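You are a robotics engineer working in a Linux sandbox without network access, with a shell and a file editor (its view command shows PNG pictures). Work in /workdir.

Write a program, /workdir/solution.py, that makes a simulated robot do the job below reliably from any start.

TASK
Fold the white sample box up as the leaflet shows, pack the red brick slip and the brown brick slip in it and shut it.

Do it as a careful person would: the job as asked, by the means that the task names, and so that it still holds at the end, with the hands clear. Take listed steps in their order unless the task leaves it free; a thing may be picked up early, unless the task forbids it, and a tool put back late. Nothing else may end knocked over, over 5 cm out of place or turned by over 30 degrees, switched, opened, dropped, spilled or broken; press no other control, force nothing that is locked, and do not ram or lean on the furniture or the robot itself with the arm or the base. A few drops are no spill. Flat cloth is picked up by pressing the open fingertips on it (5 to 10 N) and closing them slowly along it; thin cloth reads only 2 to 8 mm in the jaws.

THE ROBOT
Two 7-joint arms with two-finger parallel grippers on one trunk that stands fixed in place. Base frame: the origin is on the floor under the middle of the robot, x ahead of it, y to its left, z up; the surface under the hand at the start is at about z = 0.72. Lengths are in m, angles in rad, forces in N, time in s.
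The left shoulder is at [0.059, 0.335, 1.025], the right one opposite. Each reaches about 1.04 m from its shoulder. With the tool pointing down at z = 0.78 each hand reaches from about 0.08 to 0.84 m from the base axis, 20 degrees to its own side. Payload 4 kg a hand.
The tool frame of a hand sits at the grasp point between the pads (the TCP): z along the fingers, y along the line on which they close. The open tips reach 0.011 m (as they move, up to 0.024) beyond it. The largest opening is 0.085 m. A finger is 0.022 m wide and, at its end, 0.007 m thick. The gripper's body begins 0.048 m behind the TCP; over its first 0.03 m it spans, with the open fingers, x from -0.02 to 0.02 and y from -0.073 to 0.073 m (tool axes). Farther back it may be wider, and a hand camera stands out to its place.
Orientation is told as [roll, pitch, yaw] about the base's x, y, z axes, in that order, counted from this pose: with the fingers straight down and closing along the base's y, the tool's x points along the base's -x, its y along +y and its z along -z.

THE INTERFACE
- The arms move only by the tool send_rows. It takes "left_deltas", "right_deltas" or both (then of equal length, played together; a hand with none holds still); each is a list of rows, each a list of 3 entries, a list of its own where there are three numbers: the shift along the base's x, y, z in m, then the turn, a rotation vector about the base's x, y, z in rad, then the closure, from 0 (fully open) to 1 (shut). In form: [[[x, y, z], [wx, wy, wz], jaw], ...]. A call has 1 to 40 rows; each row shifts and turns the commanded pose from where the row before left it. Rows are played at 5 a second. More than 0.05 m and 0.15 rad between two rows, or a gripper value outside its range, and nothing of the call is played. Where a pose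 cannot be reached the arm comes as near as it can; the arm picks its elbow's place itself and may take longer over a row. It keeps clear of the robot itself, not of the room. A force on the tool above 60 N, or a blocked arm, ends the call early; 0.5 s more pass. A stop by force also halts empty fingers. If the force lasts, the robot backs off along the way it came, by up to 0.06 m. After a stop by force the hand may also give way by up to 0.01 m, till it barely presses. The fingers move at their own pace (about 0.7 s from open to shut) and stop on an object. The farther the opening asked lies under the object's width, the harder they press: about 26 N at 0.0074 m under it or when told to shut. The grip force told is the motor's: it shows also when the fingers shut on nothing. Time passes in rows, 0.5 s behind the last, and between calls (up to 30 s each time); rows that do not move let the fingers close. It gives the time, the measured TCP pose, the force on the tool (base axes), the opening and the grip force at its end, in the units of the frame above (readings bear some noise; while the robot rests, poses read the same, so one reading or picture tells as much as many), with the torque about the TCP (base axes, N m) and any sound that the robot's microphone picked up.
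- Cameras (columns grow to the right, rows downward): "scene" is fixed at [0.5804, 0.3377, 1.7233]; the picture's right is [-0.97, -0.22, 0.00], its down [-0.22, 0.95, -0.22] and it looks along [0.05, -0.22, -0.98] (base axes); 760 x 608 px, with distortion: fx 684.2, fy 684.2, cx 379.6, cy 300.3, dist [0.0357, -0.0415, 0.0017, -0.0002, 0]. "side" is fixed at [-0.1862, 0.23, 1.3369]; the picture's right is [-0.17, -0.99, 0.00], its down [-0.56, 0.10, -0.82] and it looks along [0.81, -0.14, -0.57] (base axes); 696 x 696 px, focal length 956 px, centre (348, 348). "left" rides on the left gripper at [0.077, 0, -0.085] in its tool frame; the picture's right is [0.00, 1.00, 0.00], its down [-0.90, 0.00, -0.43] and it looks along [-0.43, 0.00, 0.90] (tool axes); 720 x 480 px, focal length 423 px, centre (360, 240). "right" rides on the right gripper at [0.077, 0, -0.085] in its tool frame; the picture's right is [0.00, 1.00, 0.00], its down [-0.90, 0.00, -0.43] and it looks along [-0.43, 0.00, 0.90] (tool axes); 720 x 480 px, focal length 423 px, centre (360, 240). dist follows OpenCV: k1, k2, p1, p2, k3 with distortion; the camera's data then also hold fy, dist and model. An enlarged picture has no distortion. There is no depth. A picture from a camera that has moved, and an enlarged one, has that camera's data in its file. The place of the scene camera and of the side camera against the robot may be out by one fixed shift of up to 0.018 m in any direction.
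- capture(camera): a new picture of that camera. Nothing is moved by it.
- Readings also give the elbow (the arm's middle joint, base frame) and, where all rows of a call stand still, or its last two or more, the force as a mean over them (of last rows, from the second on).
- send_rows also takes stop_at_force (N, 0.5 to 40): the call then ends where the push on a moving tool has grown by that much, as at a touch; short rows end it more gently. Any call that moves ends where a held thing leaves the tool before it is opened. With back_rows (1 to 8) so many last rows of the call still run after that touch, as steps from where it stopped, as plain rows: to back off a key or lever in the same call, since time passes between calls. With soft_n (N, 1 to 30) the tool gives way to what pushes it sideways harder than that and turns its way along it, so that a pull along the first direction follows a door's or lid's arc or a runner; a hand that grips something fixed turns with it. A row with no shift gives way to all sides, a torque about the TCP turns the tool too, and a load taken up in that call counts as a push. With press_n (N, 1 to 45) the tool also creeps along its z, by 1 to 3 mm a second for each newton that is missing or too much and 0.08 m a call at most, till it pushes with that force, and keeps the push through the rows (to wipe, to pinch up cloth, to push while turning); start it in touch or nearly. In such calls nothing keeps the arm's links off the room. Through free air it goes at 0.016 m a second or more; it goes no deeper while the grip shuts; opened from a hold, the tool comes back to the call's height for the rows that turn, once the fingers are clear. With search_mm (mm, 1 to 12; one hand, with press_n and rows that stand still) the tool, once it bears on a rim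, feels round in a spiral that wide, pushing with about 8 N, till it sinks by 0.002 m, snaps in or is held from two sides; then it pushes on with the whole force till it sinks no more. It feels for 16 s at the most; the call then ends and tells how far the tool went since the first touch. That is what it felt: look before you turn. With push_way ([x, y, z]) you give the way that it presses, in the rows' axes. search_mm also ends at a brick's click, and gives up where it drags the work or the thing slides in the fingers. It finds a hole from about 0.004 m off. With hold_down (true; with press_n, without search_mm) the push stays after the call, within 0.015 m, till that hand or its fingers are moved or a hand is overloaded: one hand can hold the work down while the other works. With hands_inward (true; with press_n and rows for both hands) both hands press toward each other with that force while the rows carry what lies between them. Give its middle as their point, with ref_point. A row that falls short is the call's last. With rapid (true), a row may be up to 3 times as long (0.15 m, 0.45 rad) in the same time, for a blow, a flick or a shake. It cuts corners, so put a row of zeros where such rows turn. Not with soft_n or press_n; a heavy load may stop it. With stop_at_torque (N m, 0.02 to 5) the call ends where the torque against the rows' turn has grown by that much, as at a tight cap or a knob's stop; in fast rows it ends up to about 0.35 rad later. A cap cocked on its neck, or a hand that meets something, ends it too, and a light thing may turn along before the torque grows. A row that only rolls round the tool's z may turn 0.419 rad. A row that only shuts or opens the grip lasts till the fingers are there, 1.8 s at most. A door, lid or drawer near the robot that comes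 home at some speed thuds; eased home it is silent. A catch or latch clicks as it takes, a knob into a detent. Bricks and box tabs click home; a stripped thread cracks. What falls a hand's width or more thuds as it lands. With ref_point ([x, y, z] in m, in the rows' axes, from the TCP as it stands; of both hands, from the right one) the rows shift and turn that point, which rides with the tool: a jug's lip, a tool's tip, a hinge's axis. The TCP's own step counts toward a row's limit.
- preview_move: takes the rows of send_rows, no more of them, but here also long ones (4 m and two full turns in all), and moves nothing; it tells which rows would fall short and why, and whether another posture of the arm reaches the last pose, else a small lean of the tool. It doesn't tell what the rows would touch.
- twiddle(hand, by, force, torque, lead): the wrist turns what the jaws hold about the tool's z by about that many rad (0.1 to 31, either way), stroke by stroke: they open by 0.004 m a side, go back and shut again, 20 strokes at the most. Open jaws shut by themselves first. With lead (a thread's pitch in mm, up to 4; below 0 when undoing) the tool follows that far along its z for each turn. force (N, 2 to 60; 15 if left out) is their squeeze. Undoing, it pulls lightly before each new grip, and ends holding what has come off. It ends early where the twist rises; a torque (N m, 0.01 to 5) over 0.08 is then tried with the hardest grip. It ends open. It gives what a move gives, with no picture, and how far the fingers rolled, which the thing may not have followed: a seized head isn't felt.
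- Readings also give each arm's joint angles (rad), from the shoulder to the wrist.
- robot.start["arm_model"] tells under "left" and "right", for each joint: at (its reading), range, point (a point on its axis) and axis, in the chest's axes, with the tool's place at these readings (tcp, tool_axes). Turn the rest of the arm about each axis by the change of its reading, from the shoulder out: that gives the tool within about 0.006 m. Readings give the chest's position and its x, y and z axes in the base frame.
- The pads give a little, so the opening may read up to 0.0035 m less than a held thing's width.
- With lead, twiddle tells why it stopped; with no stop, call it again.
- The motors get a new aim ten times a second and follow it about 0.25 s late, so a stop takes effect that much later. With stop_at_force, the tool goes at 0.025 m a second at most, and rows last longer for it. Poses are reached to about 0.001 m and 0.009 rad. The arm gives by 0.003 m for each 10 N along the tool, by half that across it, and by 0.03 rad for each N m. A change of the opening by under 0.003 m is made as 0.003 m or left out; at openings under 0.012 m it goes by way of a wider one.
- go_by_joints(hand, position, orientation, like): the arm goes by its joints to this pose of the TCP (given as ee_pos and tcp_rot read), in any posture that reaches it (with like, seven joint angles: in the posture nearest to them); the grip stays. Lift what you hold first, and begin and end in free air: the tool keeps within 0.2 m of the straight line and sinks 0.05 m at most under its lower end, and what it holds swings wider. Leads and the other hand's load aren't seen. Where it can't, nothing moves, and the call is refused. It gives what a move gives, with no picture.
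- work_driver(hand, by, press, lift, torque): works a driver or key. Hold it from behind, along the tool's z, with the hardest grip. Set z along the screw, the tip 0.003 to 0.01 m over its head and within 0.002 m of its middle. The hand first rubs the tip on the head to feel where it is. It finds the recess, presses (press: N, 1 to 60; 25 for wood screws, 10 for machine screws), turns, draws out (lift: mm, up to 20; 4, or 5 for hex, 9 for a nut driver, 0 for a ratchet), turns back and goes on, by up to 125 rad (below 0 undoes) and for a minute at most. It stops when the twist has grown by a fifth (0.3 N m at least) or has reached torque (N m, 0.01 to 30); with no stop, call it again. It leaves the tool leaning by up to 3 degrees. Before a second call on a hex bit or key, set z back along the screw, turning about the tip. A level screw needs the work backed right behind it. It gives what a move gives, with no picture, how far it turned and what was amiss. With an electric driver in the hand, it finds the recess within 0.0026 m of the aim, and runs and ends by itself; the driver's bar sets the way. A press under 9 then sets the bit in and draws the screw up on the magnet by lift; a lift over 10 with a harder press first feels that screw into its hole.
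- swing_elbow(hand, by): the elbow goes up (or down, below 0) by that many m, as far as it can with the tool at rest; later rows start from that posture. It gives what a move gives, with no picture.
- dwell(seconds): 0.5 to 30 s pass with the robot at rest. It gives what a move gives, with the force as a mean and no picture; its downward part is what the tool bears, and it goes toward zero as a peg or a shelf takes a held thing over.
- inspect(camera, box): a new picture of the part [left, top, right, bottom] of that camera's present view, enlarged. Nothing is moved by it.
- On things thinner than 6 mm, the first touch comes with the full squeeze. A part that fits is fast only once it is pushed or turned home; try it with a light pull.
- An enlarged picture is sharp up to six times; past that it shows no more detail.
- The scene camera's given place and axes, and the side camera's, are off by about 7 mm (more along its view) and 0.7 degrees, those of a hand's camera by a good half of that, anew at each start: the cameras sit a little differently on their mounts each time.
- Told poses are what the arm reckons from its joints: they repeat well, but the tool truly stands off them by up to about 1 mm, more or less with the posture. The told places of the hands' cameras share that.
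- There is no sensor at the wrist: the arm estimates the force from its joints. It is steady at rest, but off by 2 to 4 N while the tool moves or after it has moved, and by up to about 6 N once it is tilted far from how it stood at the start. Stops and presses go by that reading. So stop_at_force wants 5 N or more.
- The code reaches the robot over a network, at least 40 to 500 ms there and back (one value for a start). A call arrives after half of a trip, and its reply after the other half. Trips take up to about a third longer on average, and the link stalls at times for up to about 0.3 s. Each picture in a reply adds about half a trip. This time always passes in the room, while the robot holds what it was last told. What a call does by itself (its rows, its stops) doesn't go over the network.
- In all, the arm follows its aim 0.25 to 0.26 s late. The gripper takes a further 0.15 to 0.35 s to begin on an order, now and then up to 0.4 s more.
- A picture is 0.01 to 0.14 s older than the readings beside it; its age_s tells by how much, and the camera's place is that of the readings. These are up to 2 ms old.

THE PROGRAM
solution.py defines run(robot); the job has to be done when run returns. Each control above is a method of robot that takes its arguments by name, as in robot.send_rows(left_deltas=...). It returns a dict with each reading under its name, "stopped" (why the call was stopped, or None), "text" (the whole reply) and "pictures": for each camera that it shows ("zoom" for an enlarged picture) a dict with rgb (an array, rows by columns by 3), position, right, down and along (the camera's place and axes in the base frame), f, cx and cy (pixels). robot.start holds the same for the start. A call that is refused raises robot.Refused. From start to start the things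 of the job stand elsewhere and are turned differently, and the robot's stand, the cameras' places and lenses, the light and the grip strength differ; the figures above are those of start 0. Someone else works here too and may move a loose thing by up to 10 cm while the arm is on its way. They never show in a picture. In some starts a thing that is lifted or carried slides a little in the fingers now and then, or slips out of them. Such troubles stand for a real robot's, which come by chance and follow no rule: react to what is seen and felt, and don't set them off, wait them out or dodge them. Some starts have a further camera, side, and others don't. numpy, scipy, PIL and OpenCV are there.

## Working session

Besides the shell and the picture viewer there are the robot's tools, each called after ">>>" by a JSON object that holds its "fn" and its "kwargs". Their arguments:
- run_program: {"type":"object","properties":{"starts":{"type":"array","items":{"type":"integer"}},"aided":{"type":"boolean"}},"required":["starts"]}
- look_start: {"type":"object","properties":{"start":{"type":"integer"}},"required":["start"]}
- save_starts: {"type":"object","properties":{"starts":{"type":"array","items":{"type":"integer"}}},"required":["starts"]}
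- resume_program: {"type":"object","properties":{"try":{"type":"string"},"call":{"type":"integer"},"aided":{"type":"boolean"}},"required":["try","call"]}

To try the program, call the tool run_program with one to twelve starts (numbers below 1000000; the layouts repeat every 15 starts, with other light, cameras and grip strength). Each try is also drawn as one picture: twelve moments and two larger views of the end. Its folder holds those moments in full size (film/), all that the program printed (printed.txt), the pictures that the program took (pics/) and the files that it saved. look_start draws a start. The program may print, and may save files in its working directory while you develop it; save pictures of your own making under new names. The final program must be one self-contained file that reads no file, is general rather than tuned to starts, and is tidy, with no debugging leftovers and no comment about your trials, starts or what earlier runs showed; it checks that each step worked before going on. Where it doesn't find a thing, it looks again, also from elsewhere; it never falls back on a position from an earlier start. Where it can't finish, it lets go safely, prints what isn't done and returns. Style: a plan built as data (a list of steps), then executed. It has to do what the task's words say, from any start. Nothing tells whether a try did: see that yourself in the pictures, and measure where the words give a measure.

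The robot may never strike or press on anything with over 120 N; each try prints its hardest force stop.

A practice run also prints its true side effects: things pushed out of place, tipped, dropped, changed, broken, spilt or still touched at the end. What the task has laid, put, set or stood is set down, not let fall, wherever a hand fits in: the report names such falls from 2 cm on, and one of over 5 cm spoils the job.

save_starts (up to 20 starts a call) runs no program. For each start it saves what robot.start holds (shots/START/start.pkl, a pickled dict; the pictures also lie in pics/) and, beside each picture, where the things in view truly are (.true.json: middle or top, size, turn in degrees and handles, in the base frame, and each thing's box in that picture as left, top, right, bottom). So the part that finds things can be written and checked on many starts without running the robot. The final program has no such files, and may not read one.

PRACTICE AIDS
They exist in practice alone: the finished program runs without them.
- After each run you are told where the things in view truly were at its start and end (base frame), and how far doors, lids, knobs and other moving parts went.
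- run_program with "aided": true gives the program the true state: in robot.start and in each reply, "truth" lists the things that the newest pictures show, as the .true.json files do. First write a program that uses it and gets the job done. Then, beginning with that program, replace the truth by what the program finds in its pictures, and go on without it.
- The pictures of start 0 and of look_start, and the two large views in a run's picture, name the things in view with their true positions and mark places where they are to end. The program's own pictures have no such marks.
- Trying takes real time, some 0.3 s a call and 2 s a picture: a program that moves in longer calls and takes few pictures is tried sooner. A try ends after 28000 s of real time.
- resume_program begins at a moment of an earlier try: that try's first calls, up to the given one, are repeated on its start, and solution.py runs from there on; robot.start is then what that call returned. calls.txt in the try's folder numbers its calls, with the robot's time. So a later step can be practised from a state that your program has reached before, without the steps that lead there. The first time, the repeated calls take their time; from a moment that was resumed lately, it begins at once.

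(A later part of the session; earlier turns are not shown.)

```bash
cd /workdir; cat dev/fuzzb.py; cat dev/fake.py; grep -n -A32 "^def find_tilted_slip" dev/see.py; grep -n -A28 "^def find_slip" dev/see.py
```

```text
import sys,time; sys.path.insert(0,'dev'); sys.path.insert(0,'.'); from fake import Fake
import soldev as S, numpy as np
S.OFF=True; V=len(sys.argv)>2
out=[]
S.log=lambda *a:out.append(' '.join(map(str,a)))
class Off(S.Dev):
    def pushing(s,h,p,f): return p
    def view(s,n): return None
    def unwind(s): pass
    def spot_slip(s,c,*a):
        if c not in s.slips: s.slips[c]=S.Slip(s.box.at(*s.was[c][0]),s.was[c][1]+s.box.yaw)
        return True
    def make_sure(s,c): s.doubtful.discard(c)
    def carry(s,c,g,o):
        S.Job.carry(s,c,g,o); s.slips[c]=g; s.was[c]=(s.box.local(g.origin),g.yaw-s.box.yaw)
    def report(s,t): pass
    stat=()
    def draw_clear(s,c,g): o=s.slips[c].origin; S.Job.draw_clear(s,c,g); out.append('!! drew %s %s'%(c,S.r0((s.slips[c].origin-o)[:2])))
    was={}
    def clear_slips(s,zones,boxes):
        before={c:v.origin.copy() for c,v in s.slips.items()}
        left=S.Job.clear_slips(s,zones,boxes)
        for c,v in s.slips.items():
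            x,y,_=np.moveaxis(np.concatenate([b.local(v.edges()) for b in boxes],-2),-1,0)
            lee=np.min([np.max([abs(x)-w,f-y,y-b],0) for w,f,b in zones],(0,-1))
            s.stat=list(s.stat)+[(zones is S.LID_ZONES,c,np.linalg.norm(v.origin-before[c])>1,round(float(lee)))]
        return left
    def share(s,work,spots,shapes,*a,**k):
        try: return S.Dev.share(s,work,spots,shapes,*a,**k)
        except S.Failed:
            import pickle; pickle.dump((s.box,s.table,dict(s.arms.aim),work,spots,shapes,k),open('v/share_%d.pkl'%seed,'wb')); raise
    def travel(s,*a,**k):
        try: S.Job.travel(s,*a,**k)
        except S.Failed:
            out.append('  travel failed %.0f %s %s'%(s.room,{h:S.r0(np.r_[s.box.local(p[:3]),p[3:]]) for h,p in s.arms.aim.items()},{h:S.r0(np.r_[s.box.local(p[:3]),p[3:]]) for h,p in a[0].items()})); raise
        if s.room<10:
            g={**s.arms.aim}; b={h:S.posture(h,g[h]) for h in S.HANDS}
            out.append('  travel room %.0f %s; at end: between %.0f things %s ease %s'%(s.room,sys._getframe(1).f_code.co_name,S.room_between(b['left'][0],b['right'][0]),S.r0([s.room_from_things(b[h][0]) for h in S.HANDS]),S.r0([b[h][1] for h in S.HANDS])))
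S.find_slip=lambda v,c,s,r:(1,s); S.lid_lies_level=lambda v,b:True; S.fit=lambda v,f,b,*a,**k:(b,100,0); S.locate=lambda v,b,w:(b,100,0); S.measure=lambda v,b,w:b
def width(s,h):
    f=sys._getframe(1).f_code.co_name
    return 50 if f in('carry','grasp') else 9 if f in('draw_near','roll_front') else 1000*s.reply[h+'_width']
S.Arms.width=width; S.Arms.raise_elbows=lambda s,h:setattr(OBJ[0],'room',sys._getframe(1).f_locals.get('room',99)); OBJ=[0]
def survey(s):
    import glob,pickle,cv2
    R=np.random.default_rng(seed); t=s.true_box()
    for f in sorted(glob.glob('runs/*_start*/survey.pkl'))[::-1]:
        if int(f.split('start')[1].split('/')[0])%15==n%15 and int(f[5:8])>=59: T=pickle.load(open(f,'rb'))['table']; break
    else:
        v=S.View(s.cameras['scene'],s.robot.start['pictures']['scene'],s.arms.balls('scene')); S.guess_hues(v)
        _,r=S.find_box(v,t,50,range(-6,7,3)); S.learn_hues(v,r); v.camera.error[3:]+=v.mount[0]@(t.origin-r.origin)
        tb=S.Table(v,t); T=dict(inside=tb.inside,clear=tb.clear,leaflet=vars(tb.leaflet))
    yaw=np.clip(t.yaw+R.uniform(-22,22),-104,-12) if seed>=15 else t.yaw; d=yaw-t.yaw; o=S.vec(R.uniform(535,630),R.uniform(10,185),720) if seed>=15 else t.origin; M=S.turn(S.UP,d)
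    go=lambda p:o+M@(p-t.origin)
    s.box=S.Box(o,yaw); s.table=tb=S.Table.__new__(S.Table); tb.grid=g=S.Grid(S.vec(600,50),600,3)
    src=np.float32(g.index((g.points-o)@M+t.origin))
    tb.inside,tb.clear=(cv2.remap(np.float32(T[k]),src,None,cv2.INTER_LINEAR,borderValue=0) for k in('inside','clear'))
    tb.leaflet=S.Leaflet(go(T['leaflet']['origin']),T['leaflet']['yaw']+d)
    next(s.wide_views()); rim=np.vstack([s.box.outline(k) for k in S.PANELS if k not in('floor','lid')]); s.overlook(rim,235); s.overlook(rim,190,True); s.overlook(rim,60)
    for c in('red','brown'):
        b=s.robot.T.get(c+' brick slip',dict(centre=(.47,-.2),yaw=80))
        for k in range(300):
            sl=S.Slip(go(S.vec(1000*b['centre'][0],1000*b['centre'][1],720))+S.vec(*R.uniform(-25-k/5,25+k/5,2),0),R.uniform(-180,180)); e=sl.edges()
            if tb.read(tb.inside,e).min()>8 and tb.leaflet.distance(e).min()>30 and S.distances(e[:,:2],np.vstack([s.box.edges()]+[x.edges() for x in s.slips.values()])[:,:2]).min()>18 and not s.box.plain(s.box.local(sl.origin)[:2]): break
        s.slips[c]=sl
    out.append('  leaf box%s %s %.0f left %.0f slips %s'%(S.r0([*o[:2],yaw]),S.r0(s.box.local(tb.leaflet.origin)[:2]),S.wrap(tb.leaflet.yaw-yaw+90),tb.read(tb.inside,s.box.at(-100,0)[None])[0]+100,[S.r0(x.origin[:2]) for x in s.slips.values()]))
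S.Job.survey=survey; S.TRIES=3
S.print=lambda *a:out.append('!! '+' '.join(map(str,a))[-150:])
for seed in eval(sys.argv[1]):
    n=seed%15
    t=time.time(); f=Fake(n); out.clear(); J=OBJ[0]=Off(f); left=S.execute(J,[])
    for st in S.PLAN:
        if S.execute_steps(J,[st]):
            out.append('!! not done '+st[0])
            J.box.angles.update({k:85 for k in st[3]})
    print(seed,'moves',sum(m for l,c,m,v in J.stat if not l),[(c[0],'M' if m else '-',v) for l,c,m,v in J.stat if l],'STUCK' if any(v<0 for l,c,m,v in J.stat if l) else '',end=' ')
    bad=[l for l in out if l.startswith(('!!','  travel'))]
    if not bad and not V: print(flush=True); continue
    print('\n',seed,'cpu %.0f robot %.0f'%(time.time()-t,f.r['time_s']),'end',S.r0([*J.box.at(0,182)[:2],J.box.yaw]))
    for l in out:
        if V or l.startswith(('!!','  leaf','  travel','  choose make','  choose XX')): print(l,flush=True)
# offline stand-in for the robot: kinematics only, for trying the planner
import pickle, json, glob, numpy as np
from scipy.spatial.transform import Rotation
class Fake:
    hold=0
    class Refused(Exception): pass
    def __init__(s,n):
        s.start=pickle.load(open('/workdir/shots/%d/start.pkl'%n,'rb')); T=[]
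        for f in glob.glob('/workdir/shots/%d/pics/*.true.json'%n): t=json.load(open(f)); T+=t if isinstance(t,list) else t['things']
        s.start['truth']=T; s.r={k:v for k,v in s.start.items() if k!='pictures'}; s.r['stopped']=None; s.r['text']='click, click'
    def capture(s,**k): return s.start
    def send_rows(s,**k):
        s.r=dict(s.r)
        for h in('left','right'):
            for d,w,j in k.get(h+'_deltas',[]):
                s.r[h+'_width']=max(0.085*(1-j),s.hold); assert np.linalg.norm(d)<=0.05 and np.linalg.norm(w)<=0.15,(d,w)
                s.r[h+'_ee_pos']=(np.array(s.r[h+'_ee_pos'])+d).tolist()
                s.r[h+'_tcp_rot']=(Rotation.from_rotvec(w)*Rotation.from_euler('xyz',s.r[h+'_tcp_rot'])).as_euler('xyz').tolist()
        s.r['time_s']+=0.8+0.2*max(len(k.get(h+'_deltas',[])) for h in('left','right'))
        return s.r
272:def find_tilted_slip(views, colour, near):
273-    """Tries a slip flat, leaning and on its edge, and gives the one that suits all views best."""
274-    fits = []
275-    for (pitch, roll), view in itertools.product(((0, 0), (28, 0), (50, 0), (0, 25), (0, 60), (0, 90)), views):
276-        score, slip = find_slip(view, colour, Slip(near, 0, {"pitch": pitch, "roll": roll}), 70)
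277-        if score > 0.3:
278-            loose = slip.angles if pitch or roll else ()
279-            slip, good, bad = fit(views, lambda view: slipness(view, colour), slip, (10, 6, 4), loose=loose)
280-            fits.append((good / (good + bad + 10) + 0.08 * (pitch == roll == 0), slip))
281-    if not fits:
282-        raise Failed(f"the {colour} slip is not where it seemed to be")
283-    return max(fits, key=lambda found: found[0])[1]
284-
285-
286-def lid_lies_level(views, box):
287-    """Whether two views, laid onto the place of the shut lid, show the same print there, and not the slips."""
288-    flat = np.stack(np.meshgrid(np.arange(-66, 67, 1.5), np.arange(128, 238, 1.5)), -1)
289-    points = box.folded({"back wall": 90, "lid": 90}).on("lid", flat, -CARD / 2)
290-    tans = np.array([sample(view.tan, view.project(points)) for view in views])
291-    seen = np.isfinite(tans).all(0)
292-    if seen.mean() < 0.4 or (tans > 0.8).mean((1, 2)).max() > 0.35:
293-        return False
294-    plans = [sample(view.light, view.project(points)) for view in views]
295-    plans = [np.where(seen, plan, np.median(plan[seen])) for plan in plans]
296-    first, second = ((plan - cv2.GaussianBlur(plan, (0, 0), 8)) * seen for plan in plans)
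297-    return cv2.matchTemplate(first, second[6:-6, 6:-6], cv2.TM_CCOEFF_NORMED).max() > 0.66
298-
299-
300-class Table:
301-    """What a view from above tells of the table around the flat box."""
302-
303-    def __init__(self, view, box):
304-        self.grid = grid = Grid(vec(600, 50), 600, 3)
266:def find_slip(view, colour, slip, reach):
267-    feature = on_table(view, slipness(view, colour))
268-    _, slip = search(view, feature, slip, reach, range(-180 if any(slip.angles.values()) else 0, 180, 10), 4, 2)
269-    return search(view, feature, slip, 9, range(-8, 9, 2), 1.5)
270-
271-
272-def find_tilted_slip(views, colour, near):
273-    """Tries a slip flat, leaning and on its edge, and gives the one that suits all views best."""
274-    fits = []
275-    for (pitch, roll), view in itertools.product(((0, 0), (28, 0), (50, 0), (0, 25), (0, 60), (0, 90)), views):
276-        score, slip = find_slip(view, colour, Slip(near, 0, {"pitch": pitch, "roll": roll}), 70)
277-        if score > 0.3:
278-            loose = slip.angles if pitch or roll else ()
279-            slip, good, bad = fit(views, lambda view: slipness(view, colour), slip, (10, 6, 4), loose=loose)
280-            fits.append((good / (good + bad + 10) + 0.08 * (pitch == roll == 0), slip))
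281-    if not fits:
282-        raise Failed(f"the {colour} slip is not where it seemed to be")
283-    return max(fits, key=lambda found: found[0])[1]
284-
285-
286-def lid_lies_level(views, box):
287-    """Whether two views, laid onto the place of the shut lid, show the same print there, and not the slips."""
288-    flat = np.stack(np.meshgrid(np.arange(-66, 67, 1.5), np.arange(128, 238, 1.5)), -1)
289-    points = box.folded({"back wall": 90, "lid": 90}).on("lid", flat, -CARD / 2)
290-    tans = np.array([sample(view.tan, view.project(points)) for view in views])
291-    seen = np.isfinite(tans).all(0)
292-    if seen.mean() < 0.4 or (tans > 0.8).mean((1, 2)).max() > 0.35:
293-        return False
294-    plans = [sample(view.light, view.project(points)) for view in views]
```

```bash
cd /workdir; ls dev; wc -l dev/*.py solution.py; cmp solution.py dev/final_098.py && echo same; grep -n "def overlook" -A45 dev/eyes.py
```

```text
b.sh
c1.py
c2.py
c3.py
c4.py
c5.py
c6.py
c7.py
c8.py
c9.py
core.py
core_063.bak
core_066.bak
core_069.bak
core_072.bak
core_084.bak
core_085.bak
dbg.py
drop.py
e1.py
e10.py
e11.py
e12.py
e12_full.txt
e13_full.txt
e2.py
e3.py
e4.py
e5.py
e6.py
e7.py
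e8.py
e9.py
ed.py
el.py
el2.py
er.py
ex.py
eyes.py
eyes_056.bak
eyes_060.bak
eyes_063.bak
eyes_066.bak
eyes_069.bak
eyes_072.bak
eyes_084.bak
eyes_085.bak
f.sh
fake.py
final_073.py
final_082.py
final_089.py
final_098.py
fitc.py
fuzz.py
fuzzb.py
geo.py
head.py
job.py
job_054.bak
job_056.bak
job_060.bak
job_063.bak
job_066.bak
job_069.bak
job_072.bak
job_084.bak
job_085.bak
job_089.bak
job_iwcrease.bak
job_wtcrease.bak
lib0.py
m.py
maps.py
mk.py
model.py
model_054.bak
model_066.bak
model_069.bak
model_072.bak
model_084.bak
model_085.bak
off.py
plan.py
plan_066.bak
plan_069.bak
plan_072.bak
plan_084.bak
plan_085.bak
poses.pkl
pr.py
reg.py
rp.py
see.py
see_056.bak
see_060.bak
see_063.bak
see_066.bak
see_069.bak
see_072.bak
see_084.bak
see_085.bak
sheet.py
soldev.py
steps.py
steps_063.bak
steps_066.bak
steps_069.bak
steps_072.bak
steps_084.bak
steps_085.bak
sv.py
sw.py
sw2.py
t1.py
t2.py
top.py
truth.py
vis.py
    41 dev/c1.py
     7 dev/c2.py
     6 dev/c3.py
    24 dev/c4.py
    27 dev/c5.py
     7 dev/c6.py
    15 dev/c7.py
    21 dev/c8.py
     7 dev/c9.py
   241 dev/core.py
    23 dev/dbg.py
    18 dev/drop.py
     8 dev/e1.py
    10 dev/e10.py
     9 dev/e11.py
    10 dev/e12.py
     2 dev/e2.py
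    14 dev/e3.py
     4 dev/e4.py
     4 dev/e5.py
    17 dev/e6.py
     9 dev/e7.py
     6 dev/e8.py
     6 dev/e9.py
     8 dev/ed.py
     7 dev/el.py
    11 dev/el2.py
    12 dev/er.py
    18 dev/ex.py
   302 dev/eyes.py
    20 dev/fake.py
  1916 dev/final_073.py
  1926 dev/final_082.py
  1963 dev/final_089.py
  1968 dev/final_098.py
    25 dev/fitc.py
    67 dev/fuzz.py
    81 dev/fuzzb.py
    25 dev/geo.py
     6 dev/head.py
   696 dev/job.py
    50 dev/lib0.py
    11 dev/m.py
    14 dev/maps.py
    24 dev/mk.py
   190 dev/model.py
    52 dev/off.py
    78 dev/plan.py
     9 dev/pr.py
    18 dev/reg.py
    19 dev/rp.py
   359 dev/see.py
    20 dev/sheet.py
  2059 dev/soldev.py
    96 dev/steps.py
    36 dev/sv.py
    20 dev/sw.py
     7 dev/sw2.py
    20 dev/t1.py
    18 dev/t2.py
    10 dev/top.py
    77 dev/truth.py
    16 dev/vis.py
  1968 solution.py
 14758 total
same
198:    def overlook(self, points, height=210.0, turned=False):
199-        """Views of these points from both hands, side by side above them."""
200-        goals, (x, y, _) = {}, points.mean(0)
201-        height = max(TABLE + height, self.box.edges()[:, 2].max() + 50)
202-        for hand in HANDS:
203-            side = side_of(hand)
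204-            yaws = [yaw for yaw in range(-180, 181, 30) if side * heading(yaw)[1] > -0.6]
205-            poses = vec(*[(x + ahead, y + 125 * side, height + more, 0, 0, yaw, 0)
206-                          for ahead in range(-270, 121, 30) for more in (0, 90) for yaw in yaws])
207-            cost = self.rate(hand, poses[:, None])[0] + (poses[:, 2] - height) / 20 - 8 * in_sight(poses, points)
208-            cost += turned * np.maximum(130 - abs(wrap(poses[:, 5] - self.arms.aim[hand][5])), 0) / 4
209-            if not np.isfinite(cost).any():
210-                raise Failed("the hands cannot get above the box")
211-            goals[hand] = poses[cost.argmin()]
212-        self.travel(goals)
213-        return [self.view(hand) for hand in HANDS]
214-
215-    def survey(self):
216-        """Finds the flat box, the table and the slips, and learns from far and near views how the cameras sit."""
217-        for camera in self.cameras.values():
218-            camera.error = np.zeros(6)
219-        for wide in self.wide_views():
220-            score, rough = find_box(wide, Box(vec(550, 50, TABLE), 0), 350, range(-180, 180, 6))
221-            if score > 0.3:
222-                break
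223-        else:
224-            raise Failed("the flat box is nowhere to be seen")
225-        learn_hues(wide, rough)
226-        self.box, self.table = rough, Table(wide, rough)
227-        border = np.vstack([rough.outline(name) for name in PANELS if name not in ("floor", "lid")])
228-        views = self.overlook(border, 235)
229-        _, box = max((find_box(view, rough, 130, range(-30, 31, 6)) for view in views), key=lambda found: found[0])
230-        for view in views:
231-            learn_hues(view, box)
232-        wide.camera.error[3:] += wide.mount[0] @ (box.origin - rough.origin)
233-        views += self.overlook(border, 190, turned=True)
234-        box, *_ = fit(views + [wide], faces, box, (14, 8), {view.camera: None for view in views + [wide]})
235-        views += self.overlook(border, 60)
236-        box, good, bad = fit(views + [wide], faces, box, (12, 6, 4, 3), {view.camera: None for view in views + [wide]})
237-        if good < 1.8 * bad or np.linalg.norm(wide.camera.error[3:]) > 55:
238-            raise Failed("the views of the box do not agree")
239-        self.box, self.table = box, Table(wide, box)
240-        for colour in SLIPS:
241-            self.spot_slip(colour, [wide], vec(500, 0), 380)
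242-
243-    def spot_slip(self, colour, views, near, reach, roll=0):
```

```bash
cd /workdir; cat dev/job.py
```

```text
# ---------------------------------------------------------------- the job

WORK_ZONES = [(162, -40, 40), (145, -125, 125), (45, -200, 0)]
LID_ZONES = [(110, -104, 120), (150, 165, 215), (112, 120, 285), (30, 200, 320)]
LID_PLACE, LID_YAW = vec(565, 110, TABLE), -70.0
LID_SPOTS = [(x, y) for x in (-115, 115) for y in (178, 202)] + [(-12, 289), (12, 289)]
WALL_EDGE = (-74.3, 42.3)
GUIDE_LINE, GUIDE_STEP = -60.0, 1.8
EASY_REACH = 680.0


def other_slip(colour):
    return SLIPS[colour == SLIPS[0]]


def felt(offset):
    """How far out an edge was felt from its place; a finger that got far beyond that has met none."""
    return offset if offset > -7 else 0.0


class Job(Watcher):

    # -- folding

    def pushing(self, hand, pose, force):
        """What to aim at for the hand to stand at a pose while it pushes with a force."""
        offset = self.arms.give(hand) @ force
        return shifted(pose, offset * min(1, MOST_OFFSET / max(np.linalg.norm(offset), 1)))

    def follow(self, holder):
        """The box goes with the finger that holds it."""
        now = self.arms.pose(holder)[:3]
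        self.box.origin[:2] += (now - self.held_at)[:2]
        self.held_at = now

    def edge_stances(self, out):
        """Ways to stand the shut fingers against an edge that faces out."""
        across = np.cross(UP, out)
        facing = np.degrees(np.arctan2(out[1], out[0]))
        return stances([across * a + out for a in range(-27, 28, 3)], (facing, facing + 180))

    def take_hold(self, hand, start, hold, force, then=()):
        """Brings the working hand to its start and presses the box down with the other."""
        holder = other(hand)
        self.approach({hand: start, holder: shifted(hold, HOVER * UP)})
        self.arms.settle(*HANDS)
        press = [hold, self.pushing(holder, hold, force / 2), self.pushing(holder, hold, force)]
        self.arms.move({holder: press, hand: list(then) or [start] * 3}, step=9)
        self.held_at = hold[:3].copy()
        self.follow(holder)

    def release(self, holder):
        self.follow(holder)
        pose = self.arms.pose(holder)
        self.arms.move({holder: [pose, shifted(pose, HOVER * UP)]}, step=15)

    def raise_flap(self, name, reach, first, along, grip, spots, bends):
        """Lifts a flat flap by its edge and pushes it on through the given bends.

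        A bend: where the leading corner of the fingers is (out from the hinge, up) and how it pushes (inward, up).
        """
        box, arms = self.box, self.arms
        _, flat_out, distance, _ = PANELS[name]
        out = box.way(*flat_out)
        root = vec(*flat_out) * distance + vec(*along)
        lead, ground = FINGER_WIDTH / 2, 0.0

        def point(s, z):
            return box.at(*root, z + ground) + out * (s + lead)

        def stroke(s, z, inward=0.0, upward=0.0):
            return self.pushing(hand, placed(stance, point(s, z)), upward * UP - inward * out)

        def by_edge(radius, angle, below, squeeze):
            c, s = np.cos(np.radians(angle)), np.sin(np.radians(angle))
            bend = CREASE / radius * min(angle / 18, 1)
            return stroke(reach + radius * (c - 1) + 1.5 * s, max(1.5 + radius * s - 1.5 * c - below, 0),
                          squeeze * c + bend * s, bend * c - squeeze * s)

        keys = [(reach + 8, 2), (0, reach - 12), bends[-1][:2]]
        work = self.edge_stances(out)[:, None] + [np.r_[point(s, z), 0, 0, 0, 0] for s, z in keys]
        hand, way, (hold,) = self.share(work, [box.at(*spot, CARD) for spot in spots], [box, box.folded({name: 90})])
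        holder, stance = other(hand), way[0]
        lead = -(tip_corners(stance) @ out).min()
        land = placed(stance, point(reach + 7, lowest(stance)))
        self.take_hold(hand, shifted(land, HOVER * UP), hold, grip / 4 * out - 42 * UP,
                       [shifted(land, 4 * UP), land, shifted(land, -4 * UP)])
        ground = arms.pose(hand)[2] - TABLE
        arms.move({hand: [stroke(reach + 1, 0, 2, -4), stroke(reach, 0, grip, -3)]}, step=5)
        self.follow(holder)
        root += vec(*flat_out) * felt((arms.pose(hand)[:3] - point(reach, 0)) @ out)
        arms.move({hand: [by_edge(first, angle, 0, grip) for angle in (7, 15, 24, 34)]}, step=6)
        self.follow(holder)
        below, squeeze = first * np.sin(np.radians(10)), grip * 0.85 * first / reach
        way = [stroke(reach + 7, first / 2), stroke(reach + 7, 2),
               stroke(reach + 3, 0, 0, -2), stroke(reach, 0, squeeze, -2)]
        for angle in (14, 22, 31, 41, 53, 65, 77, 90):
            slide = max(angle - 41, 0) / 49
            lower = below + (0.3 * min(reach, 55) - below) * slide
            way.append(by_edge(reach, angle, lower, squeeze * max(1 - angle / 75, 0)))
        way += [stroke(*bend) for bend in bends]
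        arms.move({hand: way + way[-1:]}, step=8)
        self.follow(holder)
        return hand, stroke

    def fold_flap(self, name, reach, along, grip, spots, end, stiffest=CREASE):
        """Bends a flap so far over that it springs back to stand up."""
        radius = 0.74 * reach

        def bend(angle, share=1.0):
            c, s = np.cos(np.radians(angle)), np.sin(np.radians(angle))
            push = share * np.interp(angle, (132, 148), (CREASE, stiffest)) / radius
            return radius * c + 1.5 * s, 1.5 + radius * s - 1.5 * c, push * s, push * c

        bends = [bend(angle) for angle in np.linspace(90, end, int((end - 90) / 9) + 1)[1:]]
        hand, stroke = self.raise_flap(name, reach, reach, along, grip, spots, bends)
        back = [stroke(*bend(angle, 0)) for angle in np.linspace(end - 15, 70, 7)]
        self.arms.move({hand: back + [stroke(reach * 0.6, reach + 12)]}, step=8)
        self.release(other(hand))
        self.box.angles[name] = 0.547 * (end - 12)

    def fold_side(self, name):
        x = PANELS[name][1][0]
        self.make_room([(x * 129, -12), (x * 129, 12)])
        self.fold_flap(name, 39.5, (0, 0), 21, [(-x * a, 0) for a in (0, 25)], 163, 950)

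    def sweep(self, name, stance, angles):
        """Places for the fingers that hold an ear at these angles."""
        _, flat_out, distance, outline = PANELS[name]
        axes = tool_axes(stance)
        profile = (7, 0), (14, 6), (19, 25)
        outside = vec(*[(i * 11, j * half, -up) for i in (-1, 1) for j in (-1, 1) for half, up in profile]) @ axes.T
        poses = []
        for angle in angles:
            shape = self.box.folded({name: angle})
            rotation, _ = shape.frames()[name]
            root = shape.on(name, (np.sign(outline[0][0]) * 100, flat_out[1] * distance))
            ahead, normal = rotation[:, 1] * flat_out[1], -rotation[:, 2]
            radius = np.interp(angle, (-20, 10, 55, 90), (24, 31, 31, 24))
            wanted = (TABLE + 11 + lowest(stance), root @ ahead + radius + 12 * axes[:, 2] @ ahead,
                      root @ normal + CARD / 2 - (outside @ normal).min())
            poses.append(placed(stance, np.linalg.solve([UP, ahead, normal], wanted)))
        return np.array(poses)

    def fold_ear(self, name):
        """Sweeps an ear far inward, and then sets its side, which has given way, upright again."""
        x, y = np.sign(PANELS[name][3][0][0]), PANELS[name][1][1]
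        self.make_room([(x * 100, y * 95)])
        box, end = self.box, 163 + 3 * y
        leans = [box.way(x * a, y * b) for a in (-8, 0, 8) for b in (-8, 0, 8, 16, 24)]
        keys = self.sweep(name, np.zeros(7), (-55, 60, 100, 130, end))
        work = stances(leans, (box.yaw, box.yaw + 180))[:, None] + keys
        spots = [box.at(-x * a, -y * b, CARD) for a, b in ((-15, -10), (0, 0), (25, 20))]
        hand, way, (hold,) = self.share(work, spots, [box, box.folded({name: 90})], box.way(0, 16 * y))
        start = self.sweep(name, way[0], [box.angles[name] - 22])[0]
        self.take_hold(hand, shifted(start, 36 * UP), hold, -38 * UP, [shifted(start, 18 * UP), start, start])
        way = list(self.sweep(name, way[0], np.linspace(box.angles[name] - 10, end, 15)))
        self.arms.move({hand: way + way[-1:]}, step=9)
        back = list(self.sweep(name, way[0], np.linspace(end - 20, 60, 6)))
        around, beside, against = (placed(start, box.at(x * a, y * b, 24)) for a, b in ((112, 98), (112, 55), (94, 55)))
        upright = self.pushing(hand, against, box.way(-8 * x, 0))
        self.arms.move({hand: back + [around, beside, upright, upright, beside, shifted(beside, 30 * UP)]}, step=12)
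        self.release(other(hand))
        box.angles[name] = 0.547 * (end - 12)

    def front_chain(self, front, top, inner, radius):
        """A point on the back of the inner wall, and the force there that keeps the creases so bent."""
        ways = [self.box.way(0, -np.cos(a), np.sin(a)) for a in np.radians(np.cumsum([front, top, inner]))]
        axis = self.box.way(-1, 0)
        from_inner = radius * ways[2] + CARD / 2 * np.cross(ways[2], axis)
        from_front = 39.3 * ways[0] + 6.7 * ways[1] + from_inner
        moments = [1.2 * CREASE * min(front / 18, 1), 1.13 * CREASE * min(inner / 18, 1), 0]
        force = np.linalg.solve([np.cross(axis, from_front), np.cross(axis, from_inner), axis], moments)
        return self.box.at(0, -74, CARD / 2) + from_front, force * min(1, 20 / np.linalg.norm(force))

    def raise_front(self):
        self.make_room([(-12, -165), (12, -165)])
        box, arms = self.box, self.arms
        out = box.way(0, -1)
        # front wall, wall top, inner wall, how far the fingers end short of the edge, their lean
        lift = [(0, 4, 4, 0, 0), (0, 8, 8, 0, 0), (0, 13, 13, 0, 0), (0, 17, 18, 0, 0)]
        bends = [(0, 5, 6, 7, 0), (0, 11, 12, 7, 2), (0, 17, 19, 7, 6), (2, 17, 29, 7, 10),
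                 (4, 17, 39, 7, 12), (6, 17, 51, 7, 13), (7, 17, 65, 8, 13), (7, 17, 80, 9, 12), (7, 17, 95, 9, 9),
                 (5, 17, 110, 9, 6), (3, 16, 125, 9, 3), (2, 15, 140, 9, 3), (1, 15, 152, 9, 3),
                 (2, 15, 120, 9, 0), (2, 12, 90, 9, 0)]

        def poses(stances, front, top, inner, short, lean):
            stances = stances - np.r_[0, 0, 0, lean * out[:2], 0, 0]
            on_face = front + top + inner > 90 + lean
            point, force = self.front_chain(front, top, inner, 36.5 - short * on_face)
            if not on_face:
                point = point - short * turn(box.way(-1, 0), lean) @ UP
            leads = [min(tip_corners(stance), key=lambda corner: corner @ (out + UP / 4)) for stance in stances]
            stances[:, :3] = point - leads + np.outer(leads @ box.way(1, 0), box.way(1, 0))
            return stances, force

        stances = self.edge_stances(out)
        work = np.stack([poses(stances, *bends[i])[0] for i in (0, 6, -1)], 1)
        spots = [box.at(x, y, CARD) for x in (-15, 0, 15) for y in (40, 58)]
        hand, way, (hold,) = self.share(work, spots, [box, box.folded({"front wall": 90, "inner wall": 90})])
        holder, stance = other(hand), way[0]
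        lead = -(tip_corners(stance) @ out).min()
        land = placed(stance, box.at(0, -156.5 - lead - 7, lowest(stance)))
        self.take_hold(hand, shifted(land, HOVER * UP), hold, 5 * out - 42 * UP,
                       [shifted(land, 4 * UP), land, shifted(land, -4 * UP)])
        land[2] = arms.pose(hand)[2]
        edge = shifted(land, -7 * out)
        arms.move({hand: [self.pushing(hand, shifted(edge, out), -2 * out - 4 * UP),
                          self.pushing(hand, edge, -19 * out - 3 * UP)]}, step=5)
        self.follow(holder)
        error = out * felt((arms.pose(hand) - edge)[:3] @ out) + UP * (land[2] - lowest(stance) - TABLE)

        def stroke(bend):
            (pose,), force = poses(stance[None], *bend)
            return self.pushing(hand, shifted(pose, error), force)

        arms.move({hand: [stroke(bend) for bend in lift]}, step=6)
        arms.move({hand: [shifted(land, 20 * UP), shifted(land, 2 * UP), shifted(land, -2 * UP - 3 * out)]}, step=8)
        way = [stroke(bend) for bend in bends]
        arms.move({hand: way}, step=7)

        def apex(angle, squeeze, upward=0.0):
            c, s = np.cos(np.radians(angle)), np.sin(np.radians(angle))
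            bend = CREASE / 40 * min(angle / 18, 1)
            pose = shifted(edge, box.way(0, 82.5 - 47.5 * c, 47.5 * s) + error * vec(1, 1, 0))
            return self.pushing(hand, pose, box.way(0, squeeze * c + bend * s, bend * c - squeeze * s + upward))

        behind = shifted(apex(0, 0), 12 * out)
        arms.move({hand: [shifted(behind, 28 * UP), shifted(behind, 3 * UP), apex(0, -6, -3), apex(0, 20, -3)]}, step=8)
        arms.move({hand: [apex(angle, 20) for angle in (7, 15, 24, 34, 42)]}, step=6)
        arms.move({hand: [shifted(behind, 35 * UP), shifted(behind, 60 * UP)]}, step=12)
        self.release(holder)
        box.angles.update({"front wall": 16, "wall top": 6, "inner wall": 77})

    def wall_presses(self):
        """Ways to stand the shut fingers across the front wall so that they bear on its inner edge."""
        box, presses = self.box, []
        inward, leans = box.way(0, 1), [box.way(x, y) for x in range(-35, 36, 7) for y in (0, 6, 12)]
        for pose in stances(leans, box.yaw + np.arange(0, 360, 30)):
            outer, inner = flattest_edge(pose, inward)
            if -0.02 < (outer - inner)[2] / ((inner - outer) @ inward) < 0.33:
                presses.append(shifted(pose, -box.way(0, (outer + inner) @ inward, (outer + inner)[2]) / 2))
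        return np.array(presses)

    def roll_front(self):
        """Scoops the front up with open jaws, rolls it over the ears, squeezes it, and presses its tabs home."""
        self.make_room([(0, -140)])
        box, arms = self.box, self.arms
        # the outer finger's end (y, z), the lean to the front, the gap, the push (inward, up)
        scoop = [(-142, 50, 18, 58, 0, 0), (-128, 8, 18, 58, 0, 0), (-115, 8, 18, 58, 3, 3), (-108, 20, 20, 58, 4, 5),
                 (-98, 29, 25, 58, 6, 4), (-89, 34, 32, 58, 7, 2), (-82, 36, 38, 58, 7, 0)]
        narrow = [(-81, 36, 38, 50, 7, 0), (-80, 36, 38, 42, 6, -1), (-79, 36, 38, 33, 6, -3)]
        roll = [(-78, 29, 30, 30, 3, -10), (-77, 24, 20, 28, 0, -12), (-76.5, 19, 9, 28, 0, -10),
                (-75.5, 16, 0, 26, 0, -6)]
        squeeze = [(-75.5, 18, 0, 18, 0, 0), (-70, 18, 0, 0, 0, 0)]

        def poses(stances, y, z, lean, gap, *_):
            middle = box.way(0, y + gap / 2 * np.cos(np.radians(lean)), z + gap / 2 * np.sin(np.radians(lean)))
            return stances + np.r_[box.origin + middle, box.way(0, -lean)[:2], 0, gap]

        options = np.vstack([stances([box.way(side * x, 0) for x in range(-6, 25, 6)], (box.yaw, box.yaw + 180))
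                             + np.r_[box.way(side * 30, 0), 0, 0, 0, 0] for side in (-1, 1)])
        work = np.stack([poses(options, *stage) for stage in (squeeze[-1], roll[2], scoop[0], scoop[-1])], 1)
        spots = [[box.at(x * 60, -70.5, z) for z in (43.5, 65)] + [box.at(x * 130, -30, 130)] * 2 for x in (-1, 1)]
        hand, way, (press, *_) = self.share(work, spots, [], holds=self.wall_presses())
< truncated lines 268-444 >
...      moved = self.has_moved([self.view(hand), self.view("scene")])
        if abs(arms.width(hand) - Slip.WIDTH) > 4:
            raise Failed(f"the {colour} slip has left the jaws")
        if moved or arms.lower(hand, shifted(put, -4 * UP)) > 19:
            level = max(pose[2] for pose in over)
            arms.move({hand: [placed(pose, (*pose[:2], level)) for pose in over[::-1]]}, step=25, insist=0)
            raise Failed(f"the {colour} slip has no room where it is to go")
        if abs(arms.width(hand) - Slip.WIDTH) < 4:
            self.doubtful.discard(colour)
        arms.settle(hand)
        free = gapped(shifted(arms.aim[hand], 4 * UP), opened)
        arms.move({hand: [free] * 3 + [shifted(free, 50 * UP)]}, step=15)

    def pack(self, colour):
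        """Lays a slip in the box, from front to back, on the side away from the other slip."""
        for name in SLIPS:
            self.make_sure(name)
        if not self.packed(colour):
            side = -np.copysign(1, self.box.local(self.slips[other_slip(colour)].origin)[0])
            self.carry(colour, Slip(self.box.at(30 * side, 5, CARD), self.box.yaw + 90), 56)

    def push_aside(self, colour):
        """Spreads the jaws between a slip and the far side of the box, to make room for the next one."""
        self.pack(colour)
        self.seek_slip(colour)
        if self.packed(other_slip(colour)):
            return
        box = self.box
        across = box.local(self.slips[colour].edges())[:, 0]
        side = -np.copysign(1, across.mean())
        middles = np.linspace(40 + max(side * across) / 2, 33, 6)
        way = [np.r_[box.at(side * x, 5, 10), 0, 0, 0, gap] for x, gap in zip(middles, (14, 30, 40, 48, 54, 59))]
        hand, way = self.choose(stances([(0, 0)], (box.yaw + 90, box.yaw - 90))[:, None] + way)
        self.approach({hand: shifted(way[0], 45 * UP)}, way)
        self.arms.move({hand: [*way, way[-1], gapped(way[-1], 50), shifted(gapped(way[-1], 50), 45 * UP)]}, step=15)

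    def packed(self, colour):
        """Whether a slip lies flat in the box, from front to back, clear of the other one and of the lid's flaps."""
        slip = self.slips.get(colour)
        if not slip or colour in self.doubtful or slip.face()[2] < 0.97 or self.box.angles["front wall"] < 60:
            return False
        x, y, _ = self.box.local(slip.edges()).T
        return (abs(x).max() < 77 and -58 < y.min() and y.max() < 77 and np.ptp(x) < np.ptp(y)
                and sum(np.linalg.norm(thing.origin - slip.origin) < 40 for thing in self.slips.values()) == 1)

    def clear_slips(self, zones, boxes):
        """Takes slips out of these zones of all these boxes to the nearest free places; names those that find none."""

        def leeway(edges):
            x, y, _ = np.moveaxis(np.concatenate([box.local(edges) for box in boxes], -2), -1, 0)
            return np.min([np.max([abs(x) - wide, front - y, y - back], 0) for wide, front, back in zones], (0, -1))

        left = []
        for colour in SLIPS:
            self.make_sure(colour)
            slip, options = self.slips[colour], []
            if leeway(slip.edges()) >= 0 or self.packed(colour):
                continue
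            for twist in range(-90, 90, 15):
                places, edges, lack = self.free_places(colour, 300, twist)
                effort, spare = np.linalg.norm(places - slip.origin, axis=1) + abs(twist) / 3, leeway(edges)
                cost = effort + 14 * (lack + np.maximum(30 - spare, 0))
                options += [(cost[i], places[i], slip.yaw + twist) for i in np.flatnonzero((spare > 5) & (lack < 28))]
            if options:
                goal = Slip(*min(options, key=lambda option: option[0])[1:])
                self.carry(colour, goal, 66)
                self.slips[colour] = goal
            else:
                left.append(colour)
        return left

    def faults(self, places, yaw, spots, room=36, border=5):
        """For each place of the box: how many mm it, and fingers at these spots, lack of table or of room."""
        table = self.table
        shape = Box((0, 0, TABLE), yaw, self.box.angles)
        fingers, card, floor = (places[:, None] * (1, 1, 0) + points for points in (
            np.array([shape.at(*spot) for spot in spots]), shape.edges()[::3], shape.on("floor", PANELS["floor"][3])))
        lacks = [9 - table.read(table.inside, fingers), border - table.read(table.inside, floor)]
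        if table.leaflet:
            lacks += [room - table.leaflet.distance(fingers), 7 - table.leaflet.distance(card)]
        return sum(np.maximum(lack.max(1), 0) for lack in lacks)

    def make_room(self, spots):
        """Clears the slips away; slides the box if there is no room at these spots, or if it lay too far to work on."""
        box = self.box
        places, wanted = Grid(box.origin, 60, 4).points.reshape(-1, 3), box.origin - vec(36, 0, 0) * self.cramped
        faults = self.faults(places, box.yaw, spots)
        shift = places[np.argmin(faults + np.linalg.norm(places - wanted, axis=1) / 8)] - box.origin
        shift = (shift * 1.1 + 3 * unit(shift)) * (self.cramped or faults[len(places) // 2] > faults.min() + 3)
        self.clear_slips(WORK_ZONES, [box, box.moved(*shift[:2])])
        if shift.any():
            self.slide(box.at(0, 20, CARD), shift, 24)
            self.box, self.cramped = box.moved(*shift[:2]), False
            self.look({})
            self.clear_slips(WORK_ZONES, [self.box])

    def draw_near(self):
        """Slides the box by its front wall to where both hands can work all around its lid.

        A slip that is in the way, and for which the table has no other room, rides along in the box.
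        """
        box, arms = self.box, self.arms
        places, best = Grid(box.origin, 300, 10).points.reshape(-1, 3), (np.inf, None)
        for twist in range(-40, 41, 5):
            lid = places + box.moved(0, 0, twist).way(0, 182)
            yaw = box.yaw + twist
            astray = (((lid - LID_PLACE)[:, :2] / (35, 80)) ** 2).sum(1) + (wrap(yaw - LID_YAW) / 30) ** 2
            cost = (astray + abs(twist) / 20
                    + 3 * self.faults(places, yaw, LID_SPOTS) + self.faults(places, yaw, LID_SPOTS, 110, 35) / 8
                    + self.faults((places + box.origin) / 2, yaw - twist / 2, [(0, 0)]))
            guides = self.guides(box.moved(0, 0, twist))[:, ::3]
            for i in np.argsort(cost)[:80:4]:
                shift = places[i] - box.origin
                awkward = min(self.rate("right", guides + np.r_[shift, 0, 0, 0, 0])[0].min(), 5)
                best = min(best, (cost[i] + 3 * awkward, box.moved(*shift[:2], twist)), key=lambda option: option[0])
        goal = self.goal = best[1]
        path = [box.moved(*(goal.origin - box.origin)[:2] * i / 4, (goal.yaw - box.yaw) * i / 4) for i in range(1, 5)]
        for colour in self.clear_slips(LID_ZONES, path):
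            self.push_aside(colour)
        work = [[np.r_[shape.at(0, -70.6, 26), 0, 0, yaw + shape.yaw - box.yaw, 28] for shape in (box, goal)]
                for yaw in stances([(0, 0)], (box.yaw, box.yaw + 180))[:, 5]]
        hand, (grip, end) = self.choose(np.array(work))
        self.approach({hand: shifted(grip, 30 * UP)}, [grip, end])
        arms.move({hand: [grip, gapped(grip, 0)]}, step=12)
        if not 5 < arms.width(hand) < 14:
            raise Failed("the jaws missed the front wall")
        self.box, self.slips = goal, {colour: slip for colour, slip in self.slips.items() if not self.packed(colour)}
        arms.move({hand: [gapped(end, 0)] * 3 + [end, shifted(end, 35 * UP)]}, step=12)

    def lies_near(self):
        return np.linalg.norm(self.box.at(0, 182) - self.goal.at(0, 182)) < 50

    def keep_near(self):
        if not self.lies_near():
            self.draw_near()
            self.look({})

    # -- the lid

    def fold_lid_flap(self, name):
        """The lid's wings are pressed flat; its flap is left springy, since that is what keeps the lid shut."""
        self.keep_near()
        x = PANELS[name][1][0]
        if x:
            self.fold_flap(name, 29.8, (0, 190), 25, [(-x * a, y) for a in (0, 12, 25) for y in (170, 190)], 172)
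        else:
            self.fold_flap(name, 29.8, (0, 0), 25, [(0, 135), (0, 160)], 110)

    def crease_back(self):
        """Pinches the lid's flap and lifts the lid by it, straight, so that the crease behind the floor gives."""
        self.keep_near()
        box, arms = self.box, self.arms

        def lifted(grip, angle):
            return swung(shifted(grip, box.way(0, angle / 60)), box.at(0, 74, CARD / 2), turn(box.way(1, 0), angle))

        grips = np.vstack([stances([box.way(lean, -3) for lean in range(-24, 25, 8)], (box.yaw, box.yaw + 180))
                           + np.r_[box.at(x, 250.7, 7), 0, 0, 0, 0] for x in (-20, 0, 20)])
        grips[:, 2] += [lowest(grip) for grip in grips]
        work = np.array([[lifted(grip, angle) for angle in (0, 24, 48)] for grip in grips])
        spots = [slip.at(along, 0, Slip.HEIGHT) for slip in self.slips.values() for along in (-12, 12)]
        hand, (grip, *_), (hold,) = self.share(work, spots, [box])
        astride = gapped(grip, 52)
        self.take_hold(hand, shifted(astride, 34 * UP), hold, -22 * UP, [shifted(astride, 17 * UP), astride, astride])
        arms.move({hand: [grip] * 3})
        arms.move({hand: [lifted(grip, angle) for angle in (12, 24, 36, 48, 48, 36, 24, 15)]}, step=16)
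        free = gapped(lifted(grip, 15), 50)
        arms.move({hand: [free] * 3 + [shifted(free, -45 * tool_axes(free)[:, 2])]}, step=15)
        self.release(other(hand))
        box.angles["back wall"] = 15

    def guides(self, box):
        """Ways for the shut fingers to stand on the front wall, out of the lid's way, and to rock nearly upright."""
        line = GUIDE_LINE - FINGER_WIDTH / 2
        standing = np.vstack([stances([box.way(lean, 0) for lean in range(-24, 25, 8)], (box.yaw + 90, box.yaw - 90))
                              + np.r_[box.at(x, line, WALL_EDGE[1]), 0, 0, 0, 0] for x in (-45, 45)])
        guides = np.array([[swung(shifted(pose, lowest(pose) * UP), box.at(0, *WALL_EDGE), turn(box.way(1, 0), lean))
                            for lean in (28, 28, 17, 6)] for pose in standing])
        sweep = np.vstack([box.folded({"back wall": 90, "lid": angle}).edges() for angle in (20, 31, 42)])
        return guides[room_from(sweep[sweep[:, 2] > TABLE + 70], posture("left", guides[:, 0])[0]) > 2]

    def shut_lid(self):
        """One hand pushes the lid over; the other holds the box by its front wall and rocks the flap in behind that."""
        box, arms = self.box, self.arms
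        out = box.way(0, 1)
        # back wall, lid, how far from the lid's end the fingers end, the push along the lid
        lift = [(15, 0, 30, 0), (15, 0, 30, 6), (23, 0, 30, 5), (32, 0, 30, 4), (42, 0, 30, 3), (54, 0, 30, 2),
                (66, 0, 30, 1), (78, 0, 30, 0), (90, 0, 30, 0), (90, 15, 32, 0)]
        if box.angles["back wall"] > 30:
            lift = [(box.angles["back wall"], max(box.angles["lid"], 1), 32, 0)]
        lower = [(90, 30, 42, 0), (90, 45, 60, 0), (90, 55, 70, 0), (90, 63, 73, 0), (90, 71, 73, 0)]
        tuck = [(90, 77, 70, 0), (90, 84, 66, 0)]
        home = [(90, 87, 50, 0), (90, 90, 40, 0)]

        def poses(stances, back, lid, short, squeeze):
            shape = box.folded({"back wall": back, "lid": lid})
            rotation, _ = shape.frames()["lid"]
            poses = stances.copy()
            if lid:
                point = shape.on("lid", (0, 251.2 - short), -CARD / 2)
                leads = np.array([max(tip_corners(s), key=lambda c: c @ (rotation[:, 2] - out / 9)) for s in stances])
            else:
                point = shape.on("lid", (0, 252.7), -CARD / 2) - short * UP
                leads = np.array([min(tip_corners(s), key=lambda c: c @ (out + UP / 4)) for s in stances])
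            poses[:, :3] += point - leads + np.outer(leads @ box.way(1, 0), box.way(1, 0))
            return poses, rotation[:, 2] * 180 / (138 - short) * min(back / 18, 1) - squeeze * rotation[:, 1]

        options = np.vstack([self.edge_stances(out) + np.r_[box.way(x, 0), 0, 0, 0, 0] for x in (-30, 0, 30)])
        work = np.stack([poses(options, *stage)[0] for stage in (lift[0], lower[0], lower[-1], tuck[-1])], 1)
        hand, way, guide = self.share(work, [np.zeros(3)], [], holds=self.guides(box))
        holder, stance = other(hand), way[0].copy()
        stance[:3] = box.way(box.local(stance[:3])[0], 0)

        def strokes(stages):
            pushes = [poses(stance[None], *stage) for stage in stages]
            return [self.pushing(hand, pose, force) for (pose,), force in pushes]

        self.take_hold(hand, shifted(way[0], 14 * out), guide[0], 6 * out - 22 * UP)
        arms.move({hand: strokes(lift + lower)}, step=12)
        for _ in range(3):
            rock = [self.pushing(holder, pose, 2 * out - 22 * UP) for pose in guide[2:] for _ in range(2)]
            arms.move({holder: rock}, step=4)
            arms.move({hand: strokes(tuck)}, step=6)
            if arms.pose(hand)[2] < way[-1, 2] + 8 and arms.force(hand)[2] < 13:
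                break
            arms.move({hand: strokes(lower[-1:] * 2)}, step=6)
            leaning, guide = guide[0], guide + np.r_[GUIDE_STEP * out, 0, 0, 0, 0]
            hop = [shifted(pose, 7 * UP) for pose in (leaning, leaning, guide[0], guide[0])]
            arms.move({holder: [leaning, *hop, self.pushing(holder, guide[0], 6 * out - 22 * UP)]}, step=4)
        else:
            arms.move({hand: strokes(lower[::-1] + [(50, 25, 30, 0)])}, step=12)
            raise Failed("the lid's flap is stuck above the front wall")
        now = arms.pose(holder)
        arms.move({holder: [now, shifted(now, 8 * UP - 10 * out), shifted(now, 60 * UP - 70 * out)]}, step=15)
        shut = poses(stance[None], *home[-1])[0][0]
        arms.move({hand: strokes(home) + [self.pushing(hand, shut, -2 * out - 7 * UP)] * 2}, step=6)
        arms.move({hand: [shifted(arms.pose(hand), 8 * UP)]}, step=3)
        arms.move({hand: [shifted(arms.pose(hand), 60 * UP)]}, step=15)
        box.angles.update({"back wall": 90, "lid": 90, "lid flap": 90})

    def let_go(self):
        """Sets down what is held, and takes both hands off the work."""
        arms = self.arms
        arms.settle(*HANDS)
        for hand in HANDS:
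            pose, width = arms.pose(hand), arms.width(hand)
            if pose[6] == 0 and width > 40:
                arms.lower(hand, placed(pose, (*pose[:2], TABLE)))
                arms.settle(hand)
            if 1.5 < width < 70:
                arms.move({hand: [gapped(arms.aim[hand], width + 12)] * 3})
        lifts = {hand: UP * np.clip(TABLE + 110 - arms.aim[hand][2], 0, 70) for hand in HANDS}
        arms.move({hand: [shifted(arms.aim[hand], lifts[hand])] for hand in HANDS}, step=12)
```

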